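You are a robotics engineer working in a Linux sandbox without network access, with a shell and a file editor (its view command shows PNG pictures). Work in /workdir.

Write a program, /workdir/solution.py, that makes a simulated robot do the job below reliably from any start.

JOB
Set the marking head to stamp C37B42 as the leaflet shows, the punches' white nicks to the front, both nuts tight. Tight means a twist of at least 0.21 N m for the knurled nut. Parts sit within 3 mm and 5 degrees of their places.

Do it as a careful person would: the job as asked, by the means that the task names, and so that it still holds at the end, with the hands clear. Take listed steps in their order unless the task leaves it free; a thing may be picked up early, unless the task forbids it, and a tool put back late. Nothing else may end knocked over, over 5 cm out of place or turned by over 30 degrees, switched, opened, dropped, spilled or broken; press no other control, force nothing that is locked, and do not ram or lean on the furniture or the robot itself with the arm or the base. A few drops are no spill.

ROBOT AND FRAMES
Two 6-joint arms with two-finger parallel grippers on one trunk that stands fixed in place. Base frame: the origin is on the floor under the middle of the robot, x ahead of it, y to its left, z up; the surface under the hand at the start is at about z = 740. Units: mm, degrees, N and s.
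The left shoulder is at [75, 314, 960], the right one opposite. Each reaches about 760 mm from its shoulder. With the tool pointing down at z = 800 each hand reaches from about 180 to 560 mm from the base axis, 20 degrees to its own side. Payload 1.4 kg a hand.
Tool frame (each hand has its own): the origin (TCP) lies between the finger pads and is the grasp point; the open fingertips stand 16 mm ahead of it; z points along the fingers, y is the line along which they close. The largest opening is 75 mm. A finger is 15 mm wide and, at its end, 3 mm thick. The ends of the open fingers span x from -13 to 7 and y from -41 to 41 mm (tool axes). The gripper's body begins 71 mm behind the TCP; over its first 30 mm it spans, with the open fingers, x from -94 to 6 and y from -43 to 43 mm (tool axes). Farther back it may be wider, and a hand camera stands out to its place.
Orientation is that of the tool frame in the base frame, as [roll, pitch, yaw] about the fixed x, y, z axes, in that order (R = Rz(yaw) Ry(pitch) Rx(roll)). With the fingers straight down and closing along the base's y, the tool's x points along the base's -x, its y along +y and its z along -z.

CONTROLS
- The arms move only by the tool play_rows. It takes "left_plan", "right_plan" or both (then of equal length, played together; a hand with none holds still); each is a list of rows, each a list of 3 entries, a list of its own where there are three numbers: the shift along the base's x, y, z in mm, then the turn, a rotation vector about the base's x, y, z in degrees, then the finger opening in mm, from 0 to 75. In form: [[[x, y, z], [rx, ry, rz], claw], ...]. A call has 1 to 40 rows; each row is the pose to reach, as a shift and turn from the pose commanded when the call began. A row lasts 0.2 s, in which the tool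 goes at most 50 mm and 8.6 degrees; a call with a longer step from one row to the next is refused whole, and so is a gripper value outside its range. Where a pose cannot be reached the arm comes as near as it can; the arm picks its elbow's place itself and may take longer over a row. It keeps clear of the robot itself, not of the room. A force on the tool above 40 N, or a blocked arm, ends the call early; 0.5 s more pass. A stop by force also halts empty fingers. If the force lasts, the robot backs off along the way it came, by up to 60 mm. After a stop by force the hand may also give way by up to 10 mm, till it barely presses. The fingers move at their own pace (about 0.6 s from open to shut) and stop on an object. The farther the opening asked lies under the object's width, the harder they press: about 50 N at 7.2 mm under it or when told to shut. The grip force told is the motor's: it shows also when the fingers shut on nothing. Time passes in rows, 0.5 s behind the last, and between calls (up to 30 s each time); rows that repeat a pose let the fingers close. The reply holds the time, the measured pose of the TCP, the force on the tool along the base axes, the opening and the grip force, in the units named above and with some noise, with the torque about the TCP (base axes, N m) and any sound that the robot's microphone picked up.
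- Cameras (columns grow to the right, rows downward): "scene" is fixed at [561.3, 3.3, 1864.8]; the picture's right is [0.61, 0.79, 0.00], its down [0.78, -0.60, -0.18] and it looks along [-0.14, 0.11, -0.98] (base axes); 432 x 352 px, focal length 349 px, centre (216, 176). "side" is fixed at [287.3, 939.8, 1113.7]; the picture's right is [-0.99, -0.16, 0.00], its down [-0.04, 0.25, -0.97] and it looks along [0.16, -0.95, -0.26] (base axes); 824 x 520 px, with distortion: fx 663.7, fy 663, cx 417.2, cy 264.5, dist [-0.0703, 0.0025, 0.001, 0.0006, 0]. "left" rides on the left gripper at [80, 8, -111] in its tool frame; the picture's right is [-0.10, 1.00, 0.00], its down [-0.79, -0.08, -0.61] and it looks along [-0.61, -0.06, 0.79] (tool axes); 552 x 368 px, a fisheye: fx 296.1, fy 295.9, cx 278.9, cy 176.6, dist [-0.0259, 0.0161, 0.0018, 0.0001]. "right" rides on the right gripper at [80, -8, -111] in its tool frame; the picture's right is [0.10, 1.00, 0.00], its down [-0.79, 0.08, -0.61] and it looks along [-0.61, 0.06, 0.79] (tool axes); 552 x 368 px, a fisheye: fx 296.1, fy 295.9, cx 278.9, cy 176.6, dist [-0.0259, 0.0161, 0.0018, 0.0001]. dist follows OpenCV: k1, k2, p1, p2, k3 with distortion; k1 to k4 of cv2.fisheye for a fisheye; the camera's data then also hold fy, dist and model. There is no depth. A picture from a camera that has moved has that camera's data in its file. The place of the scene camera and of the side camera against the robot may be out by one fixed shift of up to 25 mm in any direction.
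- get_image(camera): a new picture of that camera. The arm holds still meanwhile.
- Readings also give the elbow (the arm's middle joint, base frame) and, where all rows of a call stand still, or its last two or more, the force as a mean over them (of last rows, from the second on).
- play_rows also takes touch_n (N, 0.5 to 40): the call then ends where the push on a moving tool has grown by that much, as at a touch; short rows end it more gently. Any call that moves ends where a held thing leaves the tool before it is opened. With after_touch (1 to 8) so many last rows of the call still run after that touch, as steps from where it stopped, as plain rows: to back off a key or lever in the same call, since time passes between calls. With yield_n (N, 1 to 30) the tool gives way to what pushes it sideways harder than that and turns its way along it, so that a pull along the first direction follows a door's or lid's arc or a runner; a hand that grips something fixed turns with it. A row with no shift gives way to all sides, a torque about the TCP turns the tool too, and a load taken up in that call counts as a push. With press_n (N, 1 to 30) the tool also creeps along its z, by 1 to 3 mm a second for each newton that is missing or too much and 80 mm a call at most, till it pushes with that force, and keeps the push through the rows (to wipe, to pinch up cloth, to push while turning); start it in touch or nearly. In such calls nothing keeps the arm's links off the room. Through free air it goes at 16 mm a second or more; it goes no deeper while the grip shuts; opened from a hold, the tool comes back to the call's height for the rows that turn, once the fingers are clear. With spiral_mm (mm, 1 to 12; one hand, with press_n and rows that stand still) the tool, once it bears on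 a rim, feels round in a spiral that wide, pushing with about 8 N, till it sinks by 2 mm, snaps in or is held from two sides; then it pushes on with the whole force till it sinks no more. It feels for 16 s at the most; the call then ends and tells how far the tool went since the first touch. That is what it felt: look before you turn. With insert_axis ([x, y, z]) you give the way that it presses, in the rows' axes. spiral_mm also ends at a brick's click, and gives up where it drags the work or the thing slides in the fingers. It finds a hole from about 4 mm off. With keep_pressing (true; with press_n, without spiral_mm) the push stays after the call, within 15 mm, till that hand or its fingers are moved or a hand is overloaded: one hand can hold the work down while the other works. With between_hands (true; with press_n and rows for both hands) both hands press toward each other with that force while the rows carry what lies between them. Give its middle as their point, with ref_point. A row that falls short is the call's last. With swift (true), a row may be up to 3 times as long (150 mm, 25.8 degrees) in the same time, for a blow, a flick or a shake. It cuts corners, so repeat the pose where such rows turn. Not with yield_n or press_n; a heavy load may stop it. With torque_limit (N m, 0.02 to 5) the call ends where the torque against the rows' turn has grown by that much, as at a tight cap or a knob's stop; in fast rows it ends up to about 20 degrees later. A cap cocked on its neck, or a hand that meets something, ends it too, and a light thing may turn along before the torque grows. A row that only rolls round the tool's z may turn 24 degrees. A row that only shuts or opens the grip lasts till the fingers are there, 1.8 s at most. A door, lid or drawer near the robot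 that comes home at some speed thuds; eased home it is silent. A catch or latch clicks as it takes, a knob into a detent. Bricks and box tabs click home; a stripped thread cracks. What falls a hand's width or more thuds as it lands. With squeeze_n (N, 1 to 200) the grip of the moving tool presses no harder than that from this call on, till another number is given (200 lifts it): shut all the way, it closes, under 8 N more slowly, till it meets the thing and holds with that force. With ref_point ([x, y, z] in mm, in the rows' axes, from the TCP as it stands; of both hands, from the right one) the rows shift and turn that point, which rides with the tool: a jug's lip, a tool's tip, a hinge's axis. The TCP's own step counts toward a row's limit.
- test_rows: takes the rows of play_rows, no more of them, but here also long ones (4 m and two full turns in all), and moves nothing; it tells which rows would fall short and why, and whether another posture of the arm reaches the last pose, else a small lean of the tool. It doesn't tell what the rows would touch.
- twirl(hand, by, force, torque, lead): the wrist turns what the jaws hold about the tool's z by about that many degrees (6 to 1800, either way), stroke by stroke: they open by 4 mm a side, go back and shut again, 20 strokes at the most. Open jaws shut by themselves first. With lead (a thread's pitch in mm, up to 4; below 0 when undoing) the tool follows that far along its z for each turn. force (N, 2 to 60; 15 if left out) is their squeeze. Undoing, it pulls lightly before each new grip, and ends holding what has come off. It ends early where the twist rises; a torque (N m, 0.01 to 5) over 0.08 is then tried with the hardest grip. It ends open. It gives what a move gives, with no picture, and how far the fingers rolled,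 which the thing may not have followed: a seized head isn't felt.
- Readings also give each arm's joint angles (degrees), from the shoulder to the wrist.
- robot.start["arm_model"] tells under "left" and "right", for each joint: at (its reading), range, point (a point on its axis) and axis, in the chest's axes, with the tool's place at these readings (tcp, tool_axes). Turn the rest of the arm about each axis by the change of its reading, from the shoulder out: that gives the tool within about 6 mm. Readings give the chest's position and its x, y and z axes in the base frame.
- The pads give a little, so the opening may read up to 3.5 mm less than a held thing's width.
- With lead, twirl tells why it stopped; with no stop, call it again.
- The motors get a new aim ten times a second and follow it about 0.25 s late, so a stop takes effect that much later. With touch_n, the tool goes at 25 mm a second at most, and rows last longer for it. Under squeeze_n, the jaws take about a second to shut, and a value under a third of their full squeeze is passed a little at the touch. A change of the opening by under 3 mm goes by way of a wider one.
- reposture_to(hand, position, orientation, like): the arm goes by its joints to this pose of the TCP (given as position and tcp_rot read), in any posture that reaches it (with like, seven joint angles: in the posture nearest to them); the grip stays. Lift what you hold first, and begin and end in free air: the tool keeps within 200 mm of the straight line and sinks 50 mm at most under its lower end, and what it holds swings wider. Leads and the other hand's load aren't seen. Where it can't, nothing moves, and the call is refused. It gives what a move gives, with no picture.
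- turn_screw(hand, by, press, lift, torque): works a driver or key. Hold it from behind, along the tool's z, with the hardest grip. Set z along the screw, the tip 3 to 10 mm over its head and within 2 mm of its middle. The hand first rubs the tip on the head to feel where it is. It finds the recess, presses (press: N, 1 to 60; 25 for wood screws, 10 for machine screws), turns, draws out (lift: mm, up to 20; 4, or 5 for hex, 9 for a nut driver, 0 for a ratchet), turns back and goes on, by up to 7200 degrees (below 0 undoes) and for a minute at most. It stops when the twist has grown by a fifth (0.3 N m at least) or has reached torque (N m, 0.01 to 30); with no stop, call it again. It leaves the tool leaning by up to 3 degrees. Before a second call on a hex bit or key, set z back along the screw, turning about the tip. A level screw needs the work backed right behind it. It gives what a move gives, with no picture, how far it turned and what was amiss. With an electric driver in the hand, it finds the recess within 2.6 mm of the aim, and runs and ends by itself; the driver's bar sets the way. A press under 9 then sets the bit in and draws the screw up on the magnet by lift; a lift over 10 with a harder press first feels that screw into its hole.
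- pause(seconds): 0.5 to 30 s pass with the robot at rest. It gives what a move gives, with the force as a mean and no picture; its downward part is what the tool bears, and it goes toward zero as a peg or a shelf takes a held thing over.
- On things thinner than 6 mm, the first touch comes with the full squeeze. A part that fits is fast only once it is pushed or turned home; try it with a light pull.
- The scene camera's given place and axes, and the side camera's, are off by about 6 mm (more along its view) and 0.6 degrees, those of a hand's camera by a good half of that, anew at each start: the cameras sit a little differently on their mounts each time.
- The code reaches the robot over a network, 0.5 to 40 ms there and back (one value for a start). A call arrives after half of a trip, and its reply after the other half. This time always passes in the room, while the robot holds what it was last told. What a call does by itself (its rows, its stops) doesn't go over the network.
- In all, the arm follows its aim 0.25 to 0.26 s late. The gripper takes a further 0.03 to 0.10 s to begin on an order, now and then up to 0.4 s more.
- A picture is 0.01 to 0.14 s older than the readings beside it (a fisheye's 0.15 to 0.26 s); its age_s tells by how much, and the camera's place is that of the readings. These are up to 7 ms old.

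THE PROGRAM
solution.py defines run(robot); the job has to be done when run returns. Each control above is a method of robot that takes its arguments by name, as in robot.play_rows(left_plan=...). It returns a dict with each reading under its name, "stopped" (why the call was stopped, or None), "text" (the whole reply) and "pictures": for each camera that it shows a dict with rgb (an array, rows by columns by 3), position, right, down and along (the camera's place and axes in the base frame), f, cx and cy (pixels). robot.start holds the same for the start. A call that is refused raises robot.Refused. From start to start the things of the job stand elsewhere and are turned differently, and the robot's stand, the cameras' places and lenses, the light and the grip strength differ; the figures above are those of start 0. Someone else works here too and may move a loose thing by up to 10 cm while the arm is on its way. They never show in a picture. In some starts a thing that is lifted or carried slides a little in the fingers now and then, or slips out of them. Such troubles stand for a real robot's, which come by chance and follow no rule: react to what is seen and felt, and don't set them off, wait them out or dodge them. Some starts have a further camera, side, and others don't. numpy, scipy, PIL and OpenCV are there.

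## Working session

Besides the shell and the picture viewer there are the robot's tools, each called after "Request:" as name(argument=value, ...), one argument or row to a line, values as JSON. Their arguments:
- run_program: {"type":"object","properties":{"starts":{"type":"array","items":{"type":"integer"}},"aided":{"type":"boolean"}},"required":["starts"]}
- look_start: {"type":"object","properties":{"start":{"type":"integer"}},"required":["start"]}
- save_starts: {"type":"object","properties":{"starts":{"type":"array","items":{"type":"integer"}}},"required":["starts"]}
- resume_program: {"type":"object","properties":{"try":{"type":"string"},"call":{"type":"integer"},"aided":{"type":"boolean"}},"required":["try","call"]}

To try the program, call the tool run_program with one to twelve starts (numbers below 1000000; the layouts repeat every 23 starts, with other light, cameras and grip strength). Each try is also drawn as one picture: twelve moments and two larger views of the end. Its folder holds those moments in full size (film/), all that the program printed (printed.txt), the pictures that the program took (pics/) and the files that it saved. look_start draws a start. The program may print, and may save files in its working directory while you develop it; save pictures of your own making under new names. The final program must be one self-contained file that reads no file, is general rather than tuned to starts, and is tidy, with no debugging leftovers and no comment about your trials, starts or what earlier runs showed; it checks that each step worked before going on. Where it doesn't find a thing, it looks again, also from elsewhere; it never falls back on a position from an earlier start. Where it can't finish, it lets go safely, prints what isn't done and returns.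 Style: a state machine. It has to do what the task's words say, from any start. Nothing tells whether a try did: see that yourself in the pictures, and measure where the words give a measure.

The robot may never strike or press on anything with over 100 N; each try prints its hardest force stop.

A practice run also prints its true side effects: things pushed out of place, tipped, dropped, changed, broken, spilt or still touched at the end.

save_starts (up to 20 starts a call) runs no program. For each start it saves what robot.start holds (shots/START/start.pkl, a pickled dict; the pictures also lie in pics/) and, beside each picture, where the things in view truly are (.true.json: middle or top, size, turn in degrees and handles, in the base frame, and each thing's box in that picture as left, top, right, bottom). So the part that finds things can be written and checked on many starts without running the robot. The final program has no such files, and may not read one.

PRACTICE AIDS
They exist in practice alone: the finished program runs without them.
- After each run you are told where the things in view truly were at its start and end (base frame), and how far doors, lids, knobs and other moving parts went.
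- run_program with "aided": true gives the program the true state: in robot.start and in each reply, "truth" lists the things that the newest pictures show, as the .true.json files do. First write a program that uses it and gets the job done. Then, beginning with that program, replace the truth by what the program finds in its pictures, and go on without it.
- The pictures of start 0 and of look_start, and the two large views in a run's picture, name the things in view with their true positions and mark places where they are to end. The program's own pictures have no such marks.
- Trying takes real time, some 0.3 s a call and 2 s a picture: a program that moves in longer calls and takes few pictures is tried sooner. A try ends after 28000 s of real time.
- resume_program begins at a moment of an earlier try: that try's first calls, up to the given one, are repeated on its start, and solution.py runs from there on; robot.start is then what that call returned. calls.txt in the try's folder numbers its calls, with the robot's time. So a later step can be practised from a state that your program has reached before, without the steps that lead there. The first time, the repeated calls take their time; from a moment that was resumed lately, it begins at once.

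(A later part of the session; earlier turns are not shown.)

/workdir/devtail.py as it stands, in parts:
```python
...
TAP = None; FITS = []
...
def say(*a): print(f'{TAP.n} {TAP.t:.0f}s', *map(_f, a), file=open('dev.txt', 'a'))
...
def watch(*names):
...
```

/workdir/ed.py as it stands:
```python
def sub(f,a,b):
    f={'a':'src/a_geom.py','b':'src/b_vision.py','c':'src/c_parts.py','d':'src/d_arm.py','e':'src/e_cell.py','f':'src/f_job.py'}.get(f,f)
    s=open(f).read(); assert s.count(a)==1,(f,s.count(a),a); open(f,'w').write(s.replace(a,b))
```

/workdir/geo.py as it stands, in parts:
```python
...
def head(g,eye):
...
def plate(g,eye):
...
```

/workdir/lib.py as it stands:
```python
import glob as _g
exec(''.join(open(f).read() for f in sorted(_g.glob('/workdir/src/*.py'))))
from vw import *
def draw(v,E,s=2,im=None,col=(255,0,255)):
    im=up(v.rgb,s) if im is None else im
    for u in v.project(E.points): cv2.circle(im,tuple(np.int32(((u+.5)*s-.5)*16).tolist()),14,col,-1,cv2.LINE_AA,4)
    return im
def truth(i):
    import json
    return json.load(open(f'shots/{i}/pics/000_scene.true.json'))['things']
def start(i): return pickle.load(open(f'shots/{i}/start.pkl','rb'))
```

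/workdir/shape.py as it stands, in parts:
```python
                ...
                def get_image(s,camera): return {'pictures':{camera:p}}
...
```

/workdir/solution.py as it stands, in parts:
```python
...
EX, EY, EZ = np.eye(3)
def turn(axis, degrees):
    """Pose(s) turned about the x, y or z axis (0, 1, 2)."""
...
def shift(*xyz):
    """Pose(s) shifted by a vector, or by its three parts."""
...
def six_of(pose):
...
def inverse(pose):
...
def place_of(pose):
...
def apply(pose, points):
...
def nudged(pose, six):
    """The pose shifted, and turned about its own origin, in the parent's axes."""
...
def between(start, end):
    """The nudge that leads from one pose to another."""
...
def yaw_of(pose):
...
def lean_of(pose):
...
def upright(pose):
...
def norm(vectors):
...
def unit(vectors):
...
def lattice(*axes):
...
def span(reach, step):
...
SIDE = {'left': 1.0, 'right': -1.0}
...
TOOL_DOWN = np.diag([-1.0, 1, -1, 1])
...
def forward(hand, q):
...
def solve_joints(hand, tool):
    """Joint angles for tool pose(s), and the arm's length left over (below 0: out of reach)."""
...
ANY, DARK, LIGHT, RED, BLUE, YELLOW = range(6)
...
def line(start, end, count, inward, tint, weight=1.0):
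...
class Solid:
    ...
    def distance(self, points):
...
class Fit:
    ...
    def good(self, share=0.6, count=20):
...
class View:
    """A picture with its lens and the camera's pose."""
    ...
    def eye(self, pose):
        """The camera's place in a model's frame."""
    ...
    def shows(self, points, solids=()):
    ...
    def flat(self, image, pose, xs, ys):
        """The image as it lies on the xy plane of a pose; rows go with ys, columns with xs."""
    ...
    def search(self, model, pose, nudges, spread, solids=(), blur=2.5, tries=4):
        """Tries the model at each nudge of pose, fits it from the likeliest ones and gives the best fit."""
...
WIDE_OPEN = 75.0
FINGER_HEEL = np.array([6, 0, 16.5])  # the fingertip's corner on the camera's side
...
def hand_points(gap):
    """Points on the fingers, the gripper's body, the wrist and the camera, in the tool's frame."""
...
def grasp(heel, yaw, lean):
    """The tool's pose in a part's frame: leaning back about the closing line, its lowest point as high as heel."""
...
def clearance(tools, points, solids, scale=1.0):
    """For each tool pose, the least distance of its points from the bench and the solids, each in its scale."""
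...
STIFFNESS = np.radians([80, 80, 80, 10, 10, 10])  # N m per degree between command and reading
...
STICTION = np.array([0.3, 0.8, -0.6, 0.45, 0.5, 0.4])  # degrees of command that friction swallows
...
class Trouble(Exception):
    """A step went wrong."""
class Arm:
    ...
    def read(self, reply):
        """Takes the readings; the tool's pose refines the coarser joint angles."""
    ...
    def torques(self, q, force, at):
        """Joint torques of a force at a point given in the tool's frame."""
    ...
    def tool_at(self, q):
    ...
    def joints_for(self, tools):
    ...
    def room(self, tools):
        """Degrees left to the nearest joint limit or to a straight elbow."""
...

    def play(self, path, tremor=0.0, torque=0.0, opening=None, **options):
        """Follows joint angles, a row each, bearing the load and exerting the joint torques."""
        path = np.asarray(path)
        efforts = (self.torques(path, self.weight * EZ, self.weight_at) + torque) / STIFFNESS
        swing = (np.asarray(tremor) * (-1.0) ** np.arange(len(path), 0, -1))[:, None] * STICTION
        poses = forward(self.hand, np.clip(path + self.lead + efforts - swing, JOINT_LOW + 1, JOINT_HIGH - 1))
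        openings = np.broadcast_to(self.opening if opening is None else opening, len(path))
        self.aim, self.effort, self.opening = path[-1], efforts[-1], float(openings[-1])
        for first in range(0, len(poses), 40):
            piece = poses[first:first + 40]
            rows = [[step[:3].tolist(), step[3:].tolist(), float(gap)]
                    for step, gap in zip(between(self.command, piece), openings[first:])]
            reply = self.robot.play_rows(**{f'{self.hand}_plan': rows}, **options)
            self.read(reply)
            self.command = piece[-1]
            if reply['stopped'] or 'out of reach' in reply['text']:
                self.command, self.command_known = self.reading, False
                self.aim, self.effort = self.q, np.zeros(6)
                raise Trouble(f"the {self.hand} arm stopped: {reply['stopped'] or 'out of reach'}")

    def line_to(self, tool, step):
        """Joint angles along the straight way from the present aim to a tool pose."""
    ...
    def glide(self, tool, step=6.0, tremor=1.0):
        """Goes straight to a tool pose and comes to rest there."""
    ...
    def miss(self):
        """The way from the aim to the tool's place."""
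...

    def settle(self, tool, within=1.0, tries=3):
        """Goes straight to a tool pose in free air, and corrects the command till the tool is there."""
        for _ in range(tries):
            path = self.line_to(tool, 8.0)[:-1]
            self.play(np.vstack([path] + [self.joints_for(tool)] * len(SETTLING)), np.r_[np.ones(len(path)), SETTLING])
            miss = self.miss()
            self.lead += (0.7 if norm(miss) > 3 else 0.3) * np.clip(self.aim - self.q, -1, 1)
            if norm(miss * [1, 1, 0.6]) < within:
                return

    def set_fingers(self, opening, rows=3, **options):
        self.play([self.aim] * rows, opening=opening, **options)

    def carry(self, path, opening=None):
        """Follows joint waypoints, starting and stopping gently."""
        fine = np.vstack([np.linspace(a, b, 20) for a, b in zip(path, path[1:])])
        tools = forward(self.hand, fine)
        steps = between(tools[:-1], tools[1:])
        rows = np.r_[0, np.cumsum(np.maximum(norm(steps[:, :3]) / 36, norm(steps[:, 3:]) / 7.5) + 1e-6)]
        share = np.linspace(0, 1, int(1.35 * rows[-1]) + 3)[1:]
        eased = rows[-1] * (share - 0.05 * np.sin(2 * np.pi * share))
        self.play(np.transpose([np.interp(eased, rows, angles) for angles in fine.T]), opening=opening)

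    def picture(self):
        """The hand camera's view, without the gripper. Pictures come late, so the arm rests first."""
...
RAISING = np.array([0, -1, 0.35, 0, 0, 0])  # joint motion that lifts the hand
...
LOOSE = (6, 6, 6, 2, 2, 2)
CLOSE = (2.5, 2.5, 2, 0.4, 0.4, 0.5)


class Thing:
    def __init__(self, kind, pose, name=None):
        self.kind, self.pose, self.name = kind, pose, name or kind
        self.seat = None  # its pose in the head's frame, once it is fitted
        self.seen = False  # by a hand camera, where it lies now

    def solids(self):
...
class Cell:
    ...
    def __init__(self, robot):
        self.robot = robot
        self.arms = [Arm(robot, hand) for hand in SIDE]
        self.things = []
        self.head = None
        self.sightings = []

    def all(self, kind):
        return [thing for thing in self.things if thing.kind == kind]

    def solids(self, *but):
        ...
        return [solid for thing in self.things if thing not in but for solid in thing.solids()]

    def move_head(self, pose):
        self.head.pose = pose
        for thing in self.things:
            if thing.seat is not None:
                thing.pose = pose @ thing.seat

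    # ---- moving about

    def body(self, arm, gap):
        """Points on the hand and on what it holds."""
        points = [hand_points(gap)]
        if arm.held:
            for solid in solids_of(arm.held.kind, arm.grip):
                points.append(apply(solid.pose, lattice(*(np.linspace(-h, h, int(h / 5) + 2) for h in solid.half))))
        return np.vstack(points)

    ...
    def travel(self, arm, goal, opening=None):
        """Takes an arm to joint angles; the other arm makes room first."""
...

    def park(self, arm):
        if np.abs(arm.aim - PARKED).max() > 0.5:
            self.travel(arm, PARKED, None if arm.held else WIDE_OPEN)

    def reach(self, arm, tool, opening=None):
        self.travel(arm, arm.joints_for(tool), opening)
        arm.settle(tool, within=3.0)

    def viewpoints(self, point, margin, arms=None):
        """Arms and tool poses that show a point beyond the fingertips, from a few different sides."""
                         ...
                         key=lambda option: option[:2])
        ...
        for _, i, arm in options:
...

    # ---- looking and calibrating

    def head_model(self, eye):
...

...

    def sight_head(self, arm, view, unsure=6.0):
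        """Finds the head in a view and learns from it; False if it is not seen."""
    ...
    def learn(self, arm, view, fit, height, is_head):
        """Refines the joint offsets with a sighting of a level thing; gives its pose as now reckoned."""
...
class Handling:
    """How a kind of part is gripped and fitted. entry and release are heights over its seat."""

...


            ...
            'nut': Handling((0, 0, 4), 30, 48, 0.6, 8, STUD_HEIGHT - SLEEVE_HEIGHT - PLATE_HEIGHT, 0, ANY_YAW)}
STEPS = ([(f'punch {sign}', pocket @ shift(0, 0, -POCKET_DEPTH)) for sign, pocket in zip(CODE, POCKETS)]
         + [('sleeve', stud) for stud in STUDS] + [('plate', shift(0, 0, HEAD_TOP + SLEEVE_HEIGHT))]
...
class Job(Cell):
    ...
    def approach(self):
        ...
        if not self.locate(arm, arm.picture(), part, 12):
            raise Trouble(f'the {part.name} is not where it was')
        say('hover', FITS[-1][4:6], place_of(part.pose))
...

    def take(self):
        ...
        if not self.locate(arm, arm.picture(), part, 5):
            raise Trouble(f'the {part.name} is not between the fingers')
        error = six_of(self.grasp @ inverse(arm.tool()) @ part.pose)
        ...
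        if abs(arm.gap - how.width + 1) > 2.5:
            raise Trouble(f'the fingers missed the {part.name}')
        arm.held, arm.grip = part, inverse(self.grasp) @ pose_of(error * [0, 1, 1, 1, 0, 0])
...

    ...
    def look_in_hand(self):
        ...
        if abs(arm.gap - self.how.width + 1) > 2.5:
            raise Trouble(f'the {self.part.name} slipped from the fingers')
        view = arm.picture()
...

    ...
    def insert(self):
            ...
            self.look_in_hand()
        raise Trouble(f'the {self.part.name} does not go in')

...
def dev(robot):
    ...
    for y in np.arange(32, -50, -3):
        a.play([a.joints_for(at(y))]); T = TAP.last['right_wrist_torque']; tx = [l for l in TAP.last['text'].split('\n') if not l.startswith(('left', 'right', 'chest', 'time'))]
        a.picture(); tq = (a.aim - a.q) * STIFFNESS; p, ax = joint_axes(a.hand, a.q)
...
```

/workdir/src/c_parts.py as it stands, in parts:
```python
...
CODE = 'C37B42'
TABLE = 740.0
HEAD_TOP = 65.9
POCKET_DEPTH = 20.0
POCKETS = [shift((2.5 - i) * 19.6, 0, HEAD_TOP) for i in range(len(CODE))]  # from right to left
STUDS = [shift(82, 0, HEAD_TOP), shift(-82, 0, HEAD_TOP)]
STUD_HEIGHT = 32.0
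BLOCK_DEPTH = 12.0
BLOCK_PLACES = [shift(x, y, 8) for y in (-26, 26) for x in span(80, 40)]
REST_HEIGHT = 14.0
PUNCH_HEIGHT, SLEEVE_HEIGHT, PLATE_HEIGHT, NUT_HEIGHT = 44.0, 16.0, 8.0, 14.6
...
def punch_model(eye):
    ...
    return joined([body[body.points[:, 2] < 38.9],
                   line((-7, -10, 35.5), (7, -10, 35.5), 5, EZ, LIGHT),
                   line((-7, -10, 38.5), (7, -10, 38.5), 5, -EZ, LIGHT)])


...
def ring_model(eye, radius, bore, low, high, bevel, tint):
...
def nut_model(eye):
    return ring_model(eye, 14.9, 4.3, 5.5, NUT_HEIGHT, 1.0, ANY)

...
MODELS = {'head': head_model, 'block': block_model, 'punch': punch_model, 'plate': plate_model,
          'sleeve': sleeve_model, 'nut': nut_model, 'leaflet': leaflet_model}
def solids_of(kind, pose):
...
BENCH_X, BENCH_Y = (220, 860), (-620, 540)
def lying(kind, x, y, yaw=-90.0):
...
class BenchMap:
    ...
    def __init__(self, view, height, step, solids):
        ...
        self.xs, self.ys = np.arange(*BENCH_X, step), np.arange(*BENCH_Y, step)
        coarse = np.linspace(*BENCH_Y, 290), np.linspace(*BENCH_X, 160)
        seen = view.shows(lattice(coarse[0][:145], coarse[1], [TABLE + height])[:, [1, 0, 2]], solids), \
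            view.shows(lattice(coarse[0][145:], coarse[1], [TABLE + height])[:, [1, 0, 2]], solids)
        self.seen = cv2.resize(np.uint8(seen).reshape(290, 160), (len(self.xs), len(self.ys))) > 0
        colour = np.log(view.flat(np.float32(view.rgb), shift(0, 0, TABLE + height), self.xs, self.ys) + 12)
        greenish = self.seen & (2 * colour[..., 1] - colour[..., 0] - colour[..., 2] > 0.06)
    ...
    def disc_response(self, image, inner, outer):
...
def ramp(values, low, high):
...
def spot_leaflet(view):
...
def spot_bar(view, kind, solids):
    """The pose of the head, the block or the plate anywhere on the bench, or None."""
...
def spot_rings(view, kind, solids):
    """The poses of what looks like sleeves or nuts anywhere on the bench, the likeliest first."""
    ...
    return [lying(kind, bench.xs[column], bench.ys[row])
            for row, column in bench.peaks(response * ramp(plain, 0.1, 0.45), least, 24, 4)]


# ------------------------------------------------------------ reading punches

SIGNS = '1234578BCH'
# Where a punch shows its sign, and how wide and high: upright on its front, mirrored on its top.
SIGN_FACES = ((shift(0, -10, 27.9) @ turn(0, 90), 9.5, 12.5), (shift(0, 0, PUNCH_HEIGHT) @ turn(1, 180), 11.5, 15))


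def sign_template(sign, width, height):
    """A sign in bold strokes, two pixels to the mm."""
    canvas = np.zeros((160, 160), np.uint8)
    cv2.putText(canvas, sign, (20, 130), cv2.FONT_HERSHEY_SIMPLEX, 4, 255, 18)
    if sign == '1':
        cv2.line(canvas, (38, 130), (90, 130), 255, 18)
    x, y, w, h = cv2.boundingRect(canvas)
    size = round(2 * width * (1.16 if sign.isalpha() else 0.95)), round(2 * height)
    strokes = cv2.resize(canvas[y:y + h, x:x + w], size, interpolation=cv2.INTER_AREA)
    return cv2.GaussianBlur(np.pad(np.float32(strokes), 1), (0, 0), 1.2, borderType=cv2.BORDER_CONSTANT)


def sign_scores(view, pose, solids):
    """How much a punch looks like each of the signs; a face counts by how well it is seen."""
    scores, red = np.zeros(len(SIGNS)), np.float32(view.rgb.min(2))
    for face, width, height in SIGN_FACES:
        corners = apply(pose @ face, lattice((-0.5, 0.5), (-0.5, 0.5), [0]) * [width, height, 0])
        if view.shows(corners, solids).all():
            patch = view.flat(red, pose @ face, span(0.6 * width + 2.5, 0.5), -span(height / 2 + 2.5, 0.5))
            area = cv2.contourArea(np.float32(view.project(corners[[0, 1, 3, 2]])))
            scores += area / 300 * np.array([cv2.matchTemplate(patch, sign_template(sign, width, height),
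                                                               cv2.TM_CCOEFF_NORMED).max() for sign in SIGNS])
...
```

View /workdir/pics/a.png

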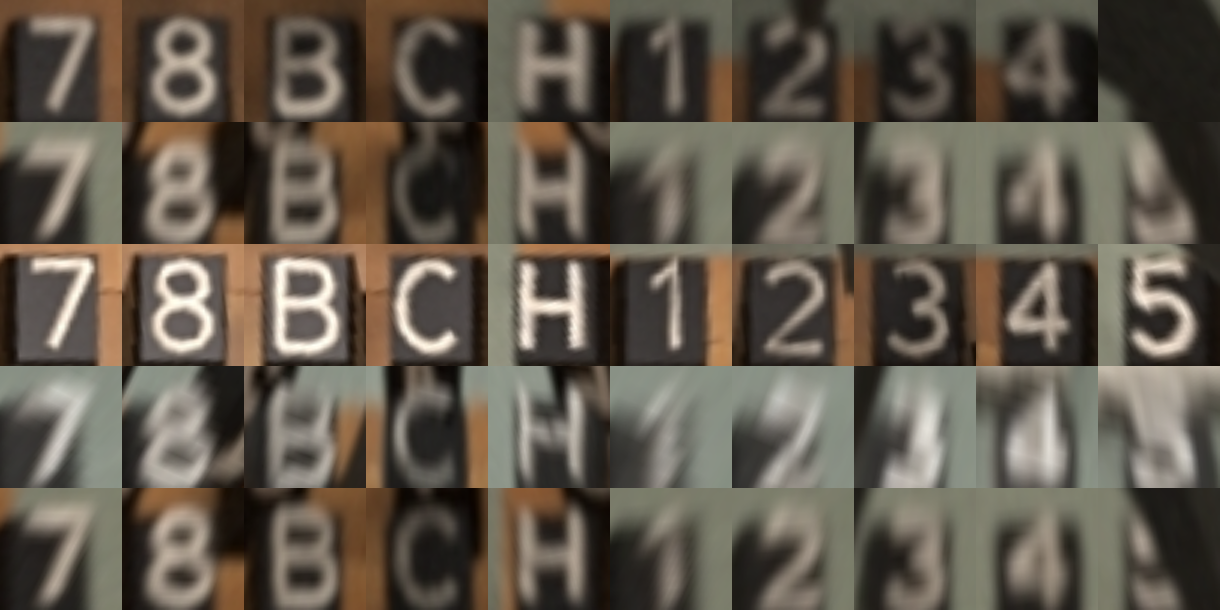

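```bash
cd /workdir && python - <<'E'
from ed import *
s=open('src/c_parts.py').read()
s=s[:s.index('# ------------------------------------------------------------ reading punches')]+'''# ------------------------------------------------------------ reading punches

SIGNS = '1234578BCH'
LABEL = shift(0, -10, 27.9) @ turn(0, 90)  # on a punch's front, below the nick
LABEL_CORNERS = np.array([[-5, -6, 0], [5, -6, 0], [5, 6, 0], [-5, 6, 0]], float)


def sign_template(sign):
    """A sign in bold strokes, two pixels to the mm."""
    canvas = np.zeros((160, 160), np.uint8)
    cv2.putText(canvas, sign, (20, 130), cv2.FONT_HERSHEY_SIMPLEX, 4, 255, 18)
    if sign == '1':
        cv2.line(canvas, (38, 130), (90, 130), 255, 18)
    x, y, width, height = cv2.boundingRect(canvas)
    size = 22 if sign.isalpha() else 18, 25
    strokes = cv2.resize(np.float32(canvas[y:y + height, x:x + width]), size, interpolation=cv2.INTER_AREA)
    return cv2.GaussianBlur(np.pad(strokes, 1), (0, 0), 1.2, borderType=cv2.BORDER_CONSTANT)


def sign_scores(view, pose, solids):
    """How much a punch's label looks like each of the signs; all 0 where it is hidden."""
    if not view.shows(apply(pose @ LABEL, LABEL_CORNERS), solids).all():
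        return np.zeros(len(SIGNS))
    patch = view.flat(np.float32(view.rgb.min(2)), pose @ LABEL, span(8, 0.5), -span(9, 0.5))
    return np.array([cv2.matchTemplate(patch, sign_template(sign), cv2.TM_CCOEFF_NORMED).max() for sign in SIGNS])


'''
open('src/c_parts.py','w').write(s)
sub('c',"STUD_HEIGHT = 32.0","STUD_HEIGHT = 33.2")
sub('c',"(-7, -10, 35.5), (7, -10, 35.5)","(-7, -10, 35.1), (7, -10, 35.1)")
sub('c',"(-7, -10, 38.5), (7, -10, 38.5)","(-7, -10, 37.9), (7, -10, 37.9)")
sub('c',"ring_model(eye, 14.9, 4.3, 5.5, NUT_HEIGHT, 1.0, ANY)","ring_model(eye, 14.7, 4.25, 5.5, NUT_HEIGHT, 1.0, ANY)")
sub('c','''        coarse = np.linspace(*BENCH_Y, 290), np.linspace(*BENCH_X, 160)
        seen = view.shows(lattice(coarse[0][:145], coarse[1], [TABLE + height])[:, [1, 0, 2]], solids), \\
            view.shows(lattice(coarse[0][145:], coarse[1], [TABLE + height])[:, [1, 0, 2]], solids)
        self.seen = cv2.resize(np.uint8(seen).reshape(290, 160), (len(self.xs), len(self.ys))) > 0
''','''        seen = [view.shows(lattice(self.xs, [y], [TABLE + height]), solids) for y in self.ys[::2]]
        self.seen = np.repeat(seen, 2, axis=0)[:len(self.ys)]
''')
sub('c','''    plain = -bench.disc_response(np.hypot(bench.red, bench.blue) < 0.09, (0, 1), (22, 30)) \\
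        + (np.hypot(bench.red, bench.blue) < 0.09)
''','''    bare = cv2.blur(np.float32(np.hypot(bench.red, bench.blue) < 0.09), (31, 31))
''')
sub('c',"ramp(plain, 0.1, 0.45)","ramp(bare, 0.08, 0.36)")
sub('d','''    def settle(self, tool, within=1.0, tries=3):
        """Goes straight to a tool pose in free air, and corrects the command till the tool is there."""
''','''    def settle(self, tool, across=1.2, upward=3.0, tries=3):
        """Goes straight to a tool pose in free air, and tries again till the tool is that near to it."""
''')
sub('d','''            miss = self.miss()
            self.lead += (0.7 if norm(miss) > 3 else 0.3) * np.clip(self.aim - self.q, -1, 1)
            if norm(miss * [1, 1, 0.6]) < within:
                return

    def set_fingers(self, opening, rows=3, **options):
        self.play([self.aim] * rows, opening=opening, **options)
''','''            self.lead = 0.9 * self.lead + 0.25 * np.clip(self.aim - self.q, -1, 1)
            if norm(self.miss()[:2]) < across and abs(self.miss()[2]) < upward:
                return

    def press(self, tools, force, at):
        """Goes to the first of the tool poses and follows them, bearing down on a point of the tool's frame."""
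        way_in, poses = self.line_to(tools[0], 2.0), self.joints_for(tools)
        path = np.vstack([way_in, poses] + [poses[-1]] * 3)
        share = np.clip((np.arange(len(path)) - len(way_in) + 1) / 4, 0, 1)[:, None]
        self.play(path, np.r_[np.full(len(path) - 3, 1.2), 0.9, 0.6, 0], share * self.torques(path, -force * EZ, at))

    def set_fingers(self, opening):
        self.play([self.aim] * 3, opening=opening)

    def hold(self, thing, grip=None, weight=0.0, middle=0.0):
        """Notes what the hand now holds, or with None that it is empty."""
        self.held, self.weight, self.lead = thing, weight, np.zeros(6)
        if thing:
            self.grip, self.weight_at = grip, place_of(grip @ shift(0, 0, middle))
''')
sub('d',", opening=None, **options):",", opening=None):")
sub('d',"rows}, **options)","rows})")
sub('e',"arm.settle(tool, within=3.0)","arm.settle(tool, 4.0, 6.0, tries=2)")
E
cat > src/f_job.py <<'E'
# ------------------------------------------------------------------ the job

LEANS = np.arange(0, 66, 3.0)
ANY_YAW = turn(2, np.arange(0, 360, 10))
THREAD_PITCH = 1.25
THREAD_LENGTH = 7.6
STARTING_TURN = 60  # degrees that start a nut on its thread
TIGHTENING = 0.42  # N m; twice what the job asks for
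TWIST_PER_DEGREE = 0.025  # how fast the twist grows once a nut bears on the plate
PATIENCE = 8  # setbacks allowed in one step


class Handling:
    """How a kind of part is gripped and fitted. entry and release are heights over its seat."""

    def __init__(self, heels, width, opening, weight, height, entry, release, twins):
        self.grasps = np.vstack([grasp(heel, 0, LEANS) for heel in heels])
        self.merits = np.concatenate([-0.025 * np.abs(LEANS - 15) - 0.7 * rank for rank in range(len(heels))])
        self.width, self.opening, self.weight, self.height = width, opening, weight, height
        self.entry, self.release = entry, release
        self.twins = twins  # the turns that leave the part as it is


HANDLING = {
    'punch': Handling([(0, 0, 28)], 16, 32, 1.1, PUNCH_HEIGHT, POCKET_DEPTH, 11, turn(2, [0])),
    'sleeve': Handling([(0, 0, 4)], 22, 40, 0.2, SLEEVE_HEIGHT, STUD_HEIGHT, 3, ANY_YAW),
    'plate': Handling([(78.4, 0, -2.5), (78.4, 0, 1.8)], 39.2, 58, 4.3, PLATE_HEIGHT,
                      STUD_HEIGHT - SLEEVE_HEIGHT, 10, turn(2, [0, 180])),
    'nut': Handling([(0, 0, 3.5)], 29, 48, 0.8, NUT_HEIGHT,
                    STUD_HEIGHT - SLEEVE_HEIGHT - PLATE_HEIGHT, THREAD_LENGTH, ANY_YAW)}
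STEPS = ([(f'punch {sign}', pocket @ shift(0, 0, -POCKET_DEPTH)) for sign, pocket in zip(CODE, POCKETS)]
         + [('sleeve', stud) for stud in STUDS] + [('plate', shift(0, 0, HEAD_TOP + SLEEVE_HEIGHT))]
         + [('nut', stud @ shift(0, 0, SLEEVE_HEIGHT + PLATE_HEIGHT)) for stud in STUDS])


class Job(Cell):
    """The state machine. Each state is a method that returns the next one; a Trouble leads to recover."""

    def __init__(self, robot):
        super().__init__(robot)
        self.steps, self.setbacks = list(STEPS), 0
        self.arm = self.arms[0]
        self.part = self.how = self.seat = None  # the step in hand
        self.grasp = self.goal = self.direct = None  # its plan; the goal lies in the head's frame

    def work(self, state):
        while state:
            try:
                state = state()
            except (Trouble, self.robot.Refused) as trouble:
                print(f'Setback: {trouble}.')
                self.setbacks += 1
                state = self.recover if self.setbacks <= PATIENCE else self.give_up

    # ---- getting to know the bench

    def survey(self):
        """Finds the things roughly, then sights the head with both hands."""
        self.things, self.sightings, self.head, self.scene_shift = [], [], None, np.zeros(3)
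        for arm in self.arms:
            if arm.mount is None:
                arm.picture()
        for view in self.overviews():
            for kind in ('leaflet', 'head', 'block', 'plate', 'sleeve', 'nut'):
                if not self.all(kind):
                    self.things += [Thing(kind, pose) for pose in spot(view, kind, self.solids())[:2]]
            if self.all('head'):
                break
        else:
            raise Trouble('the marking head is not in sight')
        self.things += [Thing('rest', plate.pose @ shift(0, 0, -REST_HEIGHT), on=plate) for plate in self.all('plate')]
        self.head = self.all('head')[0]
        rough = place_of(self.head.pose)
        for arm in self.arms[::-1]:
            self.meet_head(arm)
        self.scene_shift = (place_of(self.head.pose) - rough) * [1, 1, 0]
        for thing in self.things:
            if thing is not self.head:
                thing.pose = shift(self.scene_shift) @ thing.pose
        return self.read_punches

    def read_punches(self):
        """Reads the labels in the type block from the front, from more places till they are beyond doubt."""
        block = self.seek('block')
        self.things = [thing for thing in self.things if thing.kind != 'punch']
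        punches = [Thing('punch', block.pose @ place, on=block) for place in BLOCK_PLACES]
        self.things += punches
        scores = np.zeros((len(punches), len(SIGNS)))
        for arm, tool in self.reading_places(block):
            self.reach(arm, tool, WIDE_OPEN)
            view = arm.picture()
            if not self.locate(arm, view, block, 20):
                raise Trouble('the type block is not where it was')
            scores += [sign_scores(view, punch.pose, self.solids(punch)) for punch in punches]
            signs = linear_sum_assignment(-scores)[1]
            own = scores[:, signs].diagonal()
            swaps = own[:, None] + own - scores[:, signs] - scores[:, signs].T + np.eye(len(signs))
            say('read', ''.join(SIGNS[k] for k in signs), own.min(), swaps.min())  # DEV
            if own.min() > 0.5 and swaps.min() > 0.15:
                for punch, sign in zip(punches, signs):
                    punch.name = f'punch {SIGNS[sign]}'
                return self.find
        raise Trouble('the punches cannot be read')

    # ---- fetching a part

    def find(self):
        if not self.steps:
            return self.finish
        name, self.seat = self.steps[0]
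        self.part = self.seek(name)
        self.how = HANDLING[self.part.kind]
        return self.plan

    def merits(self, poses, gap, rise, solids):
        """How well each arm can use each grasp on the part at each pose; indexed by pose, arm and grasp."""
        tools, merits = poses[:, None] @ self.how.grasps, []
        for arm in self.arms:
            ease = self.ease(arm, tools, gap, rise, solids)
            merits.append(np.where(ease > 0, ease - 0.002 * np.abs(solve_joints(arm.hand, tools)[0][..., 5]), -np.inf))
        return np.stack(merits, 1)

    def plan(self):
        """Chooses arm, grasp and the part's turn at both ends; failing that, a stop on the bench between."""
        part, how = self.part, self.how
        sources, goals = part.pose @ how.twins, self.seat @ how.twins
        sunk = shift(0, 0, max(TABLE - part.pose[2, 3], 0))
        here = self.merits(sunk @ sources, how.opening, 50, self.solids(part))
        beside = self.all('punch') if part.kind in ('punch', 'plate') else []
        there = self.merits(self.head.pose @ goals @ shift(0, 0, how.release), how.width + 8,
                            how.entry - how.release + 25, self.solids(part, *beside))
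        if part.kind == 'nut':
            there = np.min([np.roll(there, k, axis=0) for k in range(STARTING_TURN // 10 + 1)], axis=0)
        self.direct = np.isfinite(here.max(0) + there.max(0)).any()
        if not self.direct:
            goals = inverse(self.head.pose) @ self.free_place(part) @ ANY_YAW
            there = self.merits(self.head.pose @ goals, how.opening, 40, self.solids(part))
        total = here.max(0) + there.max(0) + how.merits
        if not np.isfinite(total.max()):
            raise Trouble(f'neither arm can take the {part.name}')
        which, best = np.unravel_index(total.argmax(), total.shape)
        self.arm, self.grasp = self.arms[which], how.grasps[best]
        part.pose, self.goal = sources[here[:, which, best].argmax()], goals[there[:, which, best].argmax()]
        say('plan', part.name, self.arm.hand, self.direct, 'lean', LEANS[best % len(LEANS)], best // len(LEANS), 'merit', here.max(0)[which, best], there.max(0)[which, best], place_of(part.pose), round(yaw_of(part.pose) + 90), round(yaw_of(self.goal)))  # DEV
        return self.take

    def holding(self):
        return abs(self.arm.gap - self.how.width + 1) < 3

    def take(self):
        """Closes in on the part, looking on the way, grips it and lifts it."""
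        arm, part, how = self.arm, self.part, self.how
        self.reach(arm, shift(0, 0, 38) @ part.pose @ self.grasp, how.opening)
        if not self.locate(arm, arm.picture(), part, 18):
            raise Trouble(f'the {part.name} is not where it was')
        arm.settle(shift(0, 0, 24) @ part.pose @ self.grasp, 2.5, 6)
        for _ in range(3):
            arm.settle(part.pose @ self.grasp, 1.5, 1.5, tries=4)
            if not self.locate(arm, arm.picture(), part, 5):
                raise Trouble(f'the {part.name} is not between the fingers')
            grip = inverse(arm.tool()) @ part.pose
            error = between(inverse(self.grasp), grip)
            if norm(error[:3]) < 3:
                break
        arm.set_fingers(0)
        say('take', FITS[-1][4:6], place_of(part.pose), 'error', error, 'gap', arm.gap)  # DEV
        if not self.holding():
            part.seen = False
            raise Trouble(f'the fingers missed the {part.name}')
        arm.hold(part, nudged(inverse(self.grasp), error * [1, 0, 1, 0, 1, 0]), how.weight, how.height / 2)
        self.lift_off(part)
        arm.glide(shift(0, 0, 50) @ part.pose @ self.grasp, 5)
        return self.bring

    # ---- fitting it

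    def over(self, x, y, z, yaw=0.0):
        """The tool's pose(s) with the held part so far from its goal."""
        return self.head.pose @ self.goal @ shift(x, y, z) @ turn(2, yaw) @ inverse(self.arm.grip)

    def astray(self):
        """The held part's pose in its goal's frame."""
        return inverse(self.head.pose @ self.goal) @ self.arm.part()

    def height(self):
        """How high the held part stands over its goal; for the plate, at the higher of its holes."""
        ends = lattice(span(82, 164) * 0 + [-82, 82] if self.part.kind == 'plate' else [0], [0], [0])
        return apply(self.astray(), ends)[:, 2].max()

    def look_in_hand(self):
        """Sights the head, and how the part lies in the fingers."""
        arm, model = self.arm, MODELS[self.part.kind]
        view = arm.picture()
        if not self.holding():
            raise Trouble(f'the {self.part.name} slipped from the fingers')
        self.sight_head(arm, view)
        s = FITS[-1][4:6]  # DEV
        fit = view.fit(model, arm.part(), FIRM, self.solids(), (4, 3, 2))
        if not fit.good(0.6, 0) or norm(between(arm.part(), fit.pose)[:3]) > 1.2:
            say('SLID?', fit.share, between(arm.part(), fit.pose))  # DEV
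            slides = lattice(span(12, 1.5), [0], span(12, 1.5), [0], span(15, 5), [0]).reshape(-1, 3)
            nudges = (slides @ arm.tool()[:3, :3].T).reshape(-1, 6)
            slid = view.search(model, arm.part(), nudges, LOOSE, self.solids())
            fit = slid if slid.share > fit.share + 0.1 else fit
        say('look', s, 'part', fit.share, fit.count, six_of(inverse(arm.part()) @ fit.pose), 'rel', six_of(self.astray()))  # DEV
        if fit.good(0.55, 15):
            arm.grip = inverse(arm.tool()) @ fit.pose

    def bring(self):
        self.reach(self.arm, self.over(0, 0, self.how.entry * self.direct + 25))
        self.look_in_hand()
        return self.insert if self.direct else self.lay_down

    def lay_down(self):
        self.arm.press(self.over(0, 0, np.full(5, -2.0)), 1.0, self.arm.weight_at)
        self.part.pose = self.head.pose @ self.goal
        self.let_go(self.how.opening)
        return self.find

    def insert(self):
        """Bears lightly on the entry, in ever wider circles, till the part goes in."""
        arm, how = self.arm, self.how
        for radius in (2, 3, 3, 4, 5, 6):
            arm.settle(self.over(0, 0, how.entry + 8))
            self.look_in_hand()
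            if self.feel(0, 1.3) or self.feel(radius, 1.8):
                if self.part.kind != 'nut':
                    arm.glide(self.over(*place_of(self.astray())[:2], how.release), 2.5, 1.2)
                elif not self.start_thread():
                    continue
                return self.release
            self.look_in_hand()
            self.rest_on_entry()
        raise Trouble(f'the {self.part.name} does not go in')

    def feel(self, radius, force):
        share = np.linspace(0, 1, 24 if radius else 7)
        way = radius * np.sin(np.pi * share) * np.exp(5j * np.pi * share)
        self.arm.press(self.over(way.real, way.imag, self.how.entry - 2), force, place_of(self.arm.grip))
        say('feel', radius, six_of(self.astray()), 'depth', self.how.entry - self.height())  # DEV
        return self.how.entry - self.height() > (0.6 if self.part.kind == 'nut' else 3)

    def rest_on_entry(self):
        """The camera tells the part's distance least well; the height at which it rests corrects that."""
        arm = self.arm
        ray = unit(place_of(arm.grip) - place_of(arm.mount))
        slope = arm.tool()[2, :3] @ ray
        arm.grip = shift(ray * np.clip(self.how.entry - self.height(), -3, 3) * slope / (slope ** 2 + 0.15)) @ arm.grip

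    def start_thread(self):
        """Turns the nut on a little, and tries with a light pull whether the thread has taken."""
        arm, (x, y, z) = self.arm, place_of(self.astray())
        arm.press(self.over(x, y, z, np.linspace(0, -STARTING_TURN, 14)), 2.0, place_of(arm.grip))
        z = self.height()
        arm.press(self.over(x, y, np.full(5, z + 2), -STARTING_TURN), -1.5, place_of(arm.grip))
        say('pull', z, self.height())  # DEV
        return self.height() < z + 3

    def let_go(self, opening):
        arm = self.arm
        arm.hold(None)
        arm.set_fingers(opening)
        arm.glide(shift(0, 0, 30) @ arm.tool_at(arm.aim), 4)

    def release(self):
        self.part.seat = self.seat
        self.move_head(self.head.pose)
        self.let_go(self.how.width + (4 if self.part.kind == 'punch' else 10))
        return self.check

    def stands(self, arm):
        """How high the fitted part stands over its seat, as a new picture shows; None if it is not there."""
        part, view = self.part, arm.picture()
        if not self.sight_head(arm, view):
            return None
        nudges = lattice([0], [0], np.arange(0, self.how.entry + 2, 1.0), [0], [0], [0])
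        fit = view.search(MODELS[part.kind], self.head.pose @ self.seat, nudges, SEATED, self.solids(part))
        height = (inverse(self.head.pose @ self.seat) @ fit.pose)[2, 3]
        say('stands', part.name, fit.share, fit.count, height)  # DEV
        return height if fit.good(0.55, 10) else None

    def check(self):
        """Sees whether the part is home, if need be from other sides."""
        height = self.stands(self.arm)
        for arm, tool in itertools.islice(self.viewpoints(place_of(self.part.pose), 30), 3):
            if height is not None:
                break
            self.reach(arm, tool, WIDE_OPEN)
            height = self.stands(arm)
        if height is None:
            self.part.seat = None
            raise Trouble(f'the {self.part.name} is not in its place')
        if self.part.kind == 'nut':
            return self.screw
        if abs(height) > 2:
            raise Trouble(f'the {self.part.name} is not down')
        return self.tick_off

    def tick_off(self):
        self.steps.pop(0)
        self.part, self.setbacks = None, 0
        return self.find

    # ---- running a nut down

    def best_stroke(self):
        """The arm and grasp that turn the nut farthest in one stroke, with the first and last yaw."""
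        yaws, options = span(150, 5), []
        poses = self.head.pose @ self.seat @ turn(2, yaws)
        for arm in self.arms:
            easy = self.ease(arm, poses[:, None] @ self.how.grasps, self.how.opening, 35, self.solids(self.part)) > 0.4
            for k, lean in enumerate(LEANS):
                bounds = np.flatnonzero(np.diff(np.r_[0, easy[:, k], 0])).reshape(-1, 2)
                options += [(yaws[end - 1] - yaws[first] - 2 * lean, arm, self.how.grasps[k], yaws[end - 1], yaws[first])
                            for first, end in bounds if end - first > 6]
        if not options:
            raise Trouble('neither arm can turn the nut')
        return max(options, key=lambda option: option[0])[1:]

    def screw(self):
        """Turns the nut stroke by stroke; the last turn goes in small steps, till the twist is there."""
        self.arm, self.grasp, first, last = self.best_stroke()
        arm, opening = self.arm, self.how.opening
        say('screw', arm.hand, lean_of(self.grasp @ TOOL_DOWN), first, last)  # DEV

        def at(yaw, height):
            return self.head.pose @ self.seat @ shift(0, 0, max(height, 0)) @ turn(2, yaw) @ self.grasp

        def swing(start, end, height):
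            return arm.joints_for(at(np.linspace(start, end, int(abs(end - start) / 7) + 2)[1:], height))

        self.reach(arm, at(first, 35), opening)
        for _ in range(int(4000 / (first - last))):
            height = self.stands(arm)
            if height is None:
                raise Trouble('the nut is not seen on its stud')
            arm.settle(at(first, height), 2.0, 2.5)
            arm.set_fingers(0)
            if not self.holding():
                raise Trouble('the fingers missed the nut')
            yaw, twist = first, 0.0
            loose_till = first - (height - 1.2) / THREAD_PITCH * 360
            while yaw > last and twist < TIGHTENING:
                onward = max(min(loose_till, yaw - 2 - (TIGHTENING - twist) / TWIST_PER_DEGREE), last)
                arm.play(swing(yaw, onward, height))
                yaw, twist = onward, arm.twist()
                if twist > .1: say('twist', yaw, twist, TAP.last[arm.hand + '_wrist_torque'][2], arm.gap)  # DEV
            if twist >= TIGHTENING and height < 2:
                self.let_go(opening)
                return self.tick_off
            arm.set_fingers(opening)
            arm.play(swing(yaw, first, height + 1), 1.0)
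        raise Trouble('the nut does not come tight')

    # ---- setbacks and the end

    def recover(self):
        """Backs the hand out, and takes the step up where it now stands."""
        arm = self.arm
        if arm.held and not self.holding():
            arm.held.pose = lying(arm.held.kind, *place_of(arm.part())[:2], yaw_of(arm.part()))
            arm.hold(None)
        for each in self.arms:
            self.back_out(each)
        if not self.all('punch') or any(punch.name == 'punch' for punch in self.all('punch')):
            return self.read_punches if self.scene_shift.any() else self.survey
        if arm.held:
            return self.bring
        return self.check if self.part and self.part.seat is not None else self.find

    def finish(self):
        for arm in self.arms:
            self.park(arm)
        print(f'The head is set to {CODE}, and both nuts are tight.')

    def give_up(self):
        print('Not done: ' + ', '.join(name for name, _ in self.steps) + '.')


def run(robot):
    job = Job(robot)
    job.work(job.survey)
E
python - <<'E'
from ed import *
sub('f',"lattice(span(82, 164) * 0 + [-82, 82] if","lattice([-82, 82] if")
sub('e','''CLOSE = (2.5, 2.5, 2, 0.4, 0.4, 0.5)
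''','''CLOSE = (2.5, 2.5, 2, 0.4, 0.4, 0.5)
LEVEL = (6, 6, 4, 0.7, 0.7, 3)
SEATED = (0.3, 0.3, 3, 1, 1, 1)
FIRM = (0.15, 0.15, 0.15, 0.2, 0.2, 0.2)
''')
sub('e','''    def __init__(self, kind, pose, name=None):
        self.kind, self.pose, self.name = kind, pose, name or kind
''','''    def __init__(self, kind, pose, on=None):
        self.kind, self.pose, self.name = kind, pose, kind
        self.on = on  # the thing that it goes with: a punch's block, the rest's plate
''')
sub('e','''        self.sightings = []

''','''        self.sightings = []
        self.scene_shift = np.zeros(3)  # what the overhead camera's given place is out by

''')
sub('e','''    # ---- moving about
''','''    def lift_off(self, part):
        part.on, part.seen = None, False
        for thing in self.things:
            if thing.on is part:
                thing.on = None

    def free_place(self, part):
        """A pose on the bench that both arms reach, clear of other things."""
        places = lattice(np.arange(320, 430, 10), span(200, 10), [TABLE + 10])
        free = np.min([solid.distance(places) for solid in self.solids(part)], axis=0)
        best = places[(3 * np.minimum(free, 80) - norm(places[:, :2] - [360, 0])).argmax()]
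        return shift(*best[:2], self.head.pose[2, 3])

    # ---- moving about

    def ease(self, arm, tools, gap, rise, solids):
        """How well an arm can work at tool poses and rise from them: 1 at best, below 0 not at all."""
        ease = np.minimum((np.minimum(arm.room(tools), arm.room(shift(0, 0, rise) @ tools) + 1) - 4) / 12, 1)
        points = hand_points(gap)
        scale = 1 + 0.015 * np.maximum(norm((points - FINGER_HEEL) * [1, 0, 1]) - 15, 0)
        for height in (0, rise / 2):
            chosen = ease > 0
            if chosen.any():
                free = clearance(shift(0, 0, height) @ tools[chosen], points, solids, scale)
                ease[chosen] = np.minimum(ease[chosen], (free - 1) / 2.5)
        return ease
''')
sub('e','''    def park(self, arm):''','''    def back_out(self, arm):
        """Frees empty fingers and lifts a hand that is down among the things."""
        if clearance(arm.tool(), self.body(arm, arm.gap), self.solids()) < 15:
            arm.aim = arm.q
            if not arm.held:
                arm.set_fingers(max(arm.opening, min(arm.gap + 6, WIDE_OPEN)))
            above = shift(0, 0, 35) @ arm.tool()
            arm.glide(above if arm.room(above) > 2 else arm.tool_at(arm.q + 5 * RAISING), 4)

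    def park(self, arm):''')
sub('e','''    # ---- looking and calibrating
''','''    def reading_places(self, block):
        """Arms and tool poses that show the fronts of the punches in the block."""
        for x in (0, 40, -40, 20, -20):
            tools = block.pose @ grasp((x, -26, 72), 0, np.arange(20, 50, 2.0))
            for tool, arm in itertools.product(tools, self.arms):
                if arm.room(tool) > 6 and clearance(tool, hand_points(WIDE_OPEN), self.solids()) > 15:
                    yield arm, tool
                    break

    # ---- finding things

    def overviews(self):
        """Views of the whole bench: from overhead, then from the hands, piece by piece."""
        for arm in self.arms:
            self.park(arm)
        view = View(self.robot.get_image(camera='scene')['pictures']['scene'])
        view.pose = shift(self.scene_shift) @ view.pose
        yield view
        for arm, heading, (upper, elbow, wrist) in itertools.product(self.arms, (35, 0), ((0, 95, 75), (20, 70, 70))):
            self.travel(arm, np.array([heading, upper, elbow, wrist, 90.0, 0]), WIDE_OPEN)
            yield arm.picture()

    def seek(self, name):
        """A loose thing of that name, seen from near by: where it is thought to be, or else anywhere."""
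        known = [thing for thing in self.things if thing.name == name and thing.seat is None]
        for thing in known:
            mark = thing.on or thing
            if mark.seen or self.confirm(mark):
                return thing
        kind = name.split()[0]
        thing = known[0] if known else Thing(kind, None)
        mark = thing.on or thing
        self.things = [other for other in self.things if other not in known[1:]]
        for view in self.overviews():
            for pose in spot(view, mark.kind, self.solids(mark, *self.riders(mark))):
                if thing not in self.things:
                    self.things.append(thing)
                self.move(mark, pose)
                if self.confirm(mark):
                    return thing
        raise Trouble(f'the {name} is not in sight')

    def confirm(self, thing):
        for arm, tool in itertools.islice(self.viewpoints(place_of(thing.pose) + 10 * EZ, 30), 2):
            self.reach(arm, tool, WIDE_OPEN)
            view = arm.picture()
            if self.locate(arm, view, thing, 30):
                for other in list(self.things):
                    loose = other.kind in ('block', 'plate', 'sleeve', 'nut') and other.seat is None
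                    if loose and not other.seen and norm(place_of(other.pose) - place_of(thing.pose)) < 170:
                        self.locate(arm, view, other, 15)
                return True
        return False

    def riders(self, thing):
        return [other for other in self.things if other.on is thing]

    def move(self, thing, pose):
        for rider in self.riders(thing):
            rider.pose = pose @ inverse(thing.pose) @ rider.pose
        thing.pose = pose

    def locate(self, arm, view, thing, unsure):
        """Finds a loose thing in a hand's view, near where it is thought to be."""
        if thing.on:
            return self.locate(arm, view, thing.on, unsure)
        model, ring = MODELS[thing.kind], thing.kind in ('sleeve', 'nut')
        others = self.solids(thing, *self.riders(thing))
        nudges = lattice(span(unsure, 2.5), span(unsure, 2.5), [0], [0], [0], [0] if ring else span(unsure / 5, 2))
        fit = view.search(model, thing.pose, nudges, LEVEL, others)
        for rider in self.riders(thing):
            others += solids_of(rider.kind, fit.pose @ inverse(thing.pose) @ rider.pose)
        fit = view.fit(model, fit.pose, LEVEL, others)
        thing.seen = fit.good(0.55 if ring else 0.7, 40)
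        say('locate', thing.name, unsure, fit.share, fit.count, between(thing.pose, fit.pose))  # DEV
        if thing.seen:
            if thing.kind == 'block':
                fit.pose = self.learn(arm, view, fit, TABLE, False)
            self.move(thing, upright(fit.pose))
        return thing.seen

    # ---- sighting the head, and calibrating

    def meet_head(self, arm):
        """Sights the head from two sides with an arm that is not calibrated yet."""
        sighted = 0
        for _, tool in self.viewpoints(place_of(self.head.pose) + 50 * EZ, 40, [arm]):
            self.reach(arm, tool)
            sighted += self.sight_head(arm, arm.picture(), 12 if sighted else 45)
            say('head', sighted, FITS[-1][4:6], six_of(self.head.pose))  # DEV
            if sighted == 2:
                return
        if not sighted:
            raise Trouble(f'the {arm.hand} camera does not show the head')
''')
sub('c','''# ------------------------------------------------------------ reading punches
''','''def spot(view, kind, solids):
    """The poses at which a view shows things of a kind, the likeliest first."""
    if kind in ('sleeve', 'nut'):
        return spot_rings(view, kind, solids)
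    pose = spot_leaflet(view) if kind == 'leaflet' else None if kind == 'punch' else spot_bar(view, kind, solids)
    return [] if pose is None else [pose]


# ------------------------------------------------------------ reading punches
''')
sub('d','''    def settle(self''','''    def twist(self):
        """The torque against a clockwise turn about the vertical, from how far the soft wrist lags."""
        lag = between(self.tool_at(self.aim + self.lead), self.tool())[5]
        return max(STIFFNESS[5] * (lag - 1.4 * STICTION[5]), 0.0)

    def settle(self''')
E
cat > exp4.py <<'E'
watch('find', 'plan', 'bring', 'insert', 'screw', 'recover', 'check')
_print = print
def print(*a, **k):
    if 'file' not in k: say('PRINT', *a)
    _print(*a, **k)
def dev(robot):
    j = Job(robot)
    j.work(j.survey)
E
cat > mk.sh <<'E'
cd /workdir; cat src/*.py devtail.py ${1:-exp4.py} > solution.py; python -c "import solution"
E
sh mk.sh; python - <<'E'
from lib import *
for h in SIDE:
  for hd in (35,0):
    for u,e,w in ((0,95,75),(20,70,70)):
        T=forward(h,[hd,u,e,w,90,0]);c=T@shift(80,0,-111);d=T[:3,:3]@unit(np.array([-.34,0,.94]));print(h,place_of(T),lean_of(T@TOOL_DOWN),place_of(c)+d*(740-c[2,3])/d[2])
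E
```

```text
left [ 279.28  146.46 1018.13] 9.999999999999975 [374.81  79.57 740.  ]
left [ 384.49   72.79 1027.22] 19.999999999999993 [541.11 -36.88 740.  ]
left [ 327.69  300.   1018.13] 9.999999999999975 [444.31 300.   740.  ]
left [ 456.13  300.   1027.22] 19.999999999999993 [647.32 300.   740.  ]
right [ 279.28 -146.46 1018.13] 9.999999999999975 [374.81 -79.57 740.  ]
right [ 384.49  -72.79 1027.22] 19.999999999999993 [541.11  36.88 740.  ]
right [ 327.69 -300.   1018.13] 9.999999999999975 [ 444.31 -300.    740.  ]
right [ 456.13 -300.   1027.22] 19.999999999999993 [ 647.32 -300.    740.  ]
```

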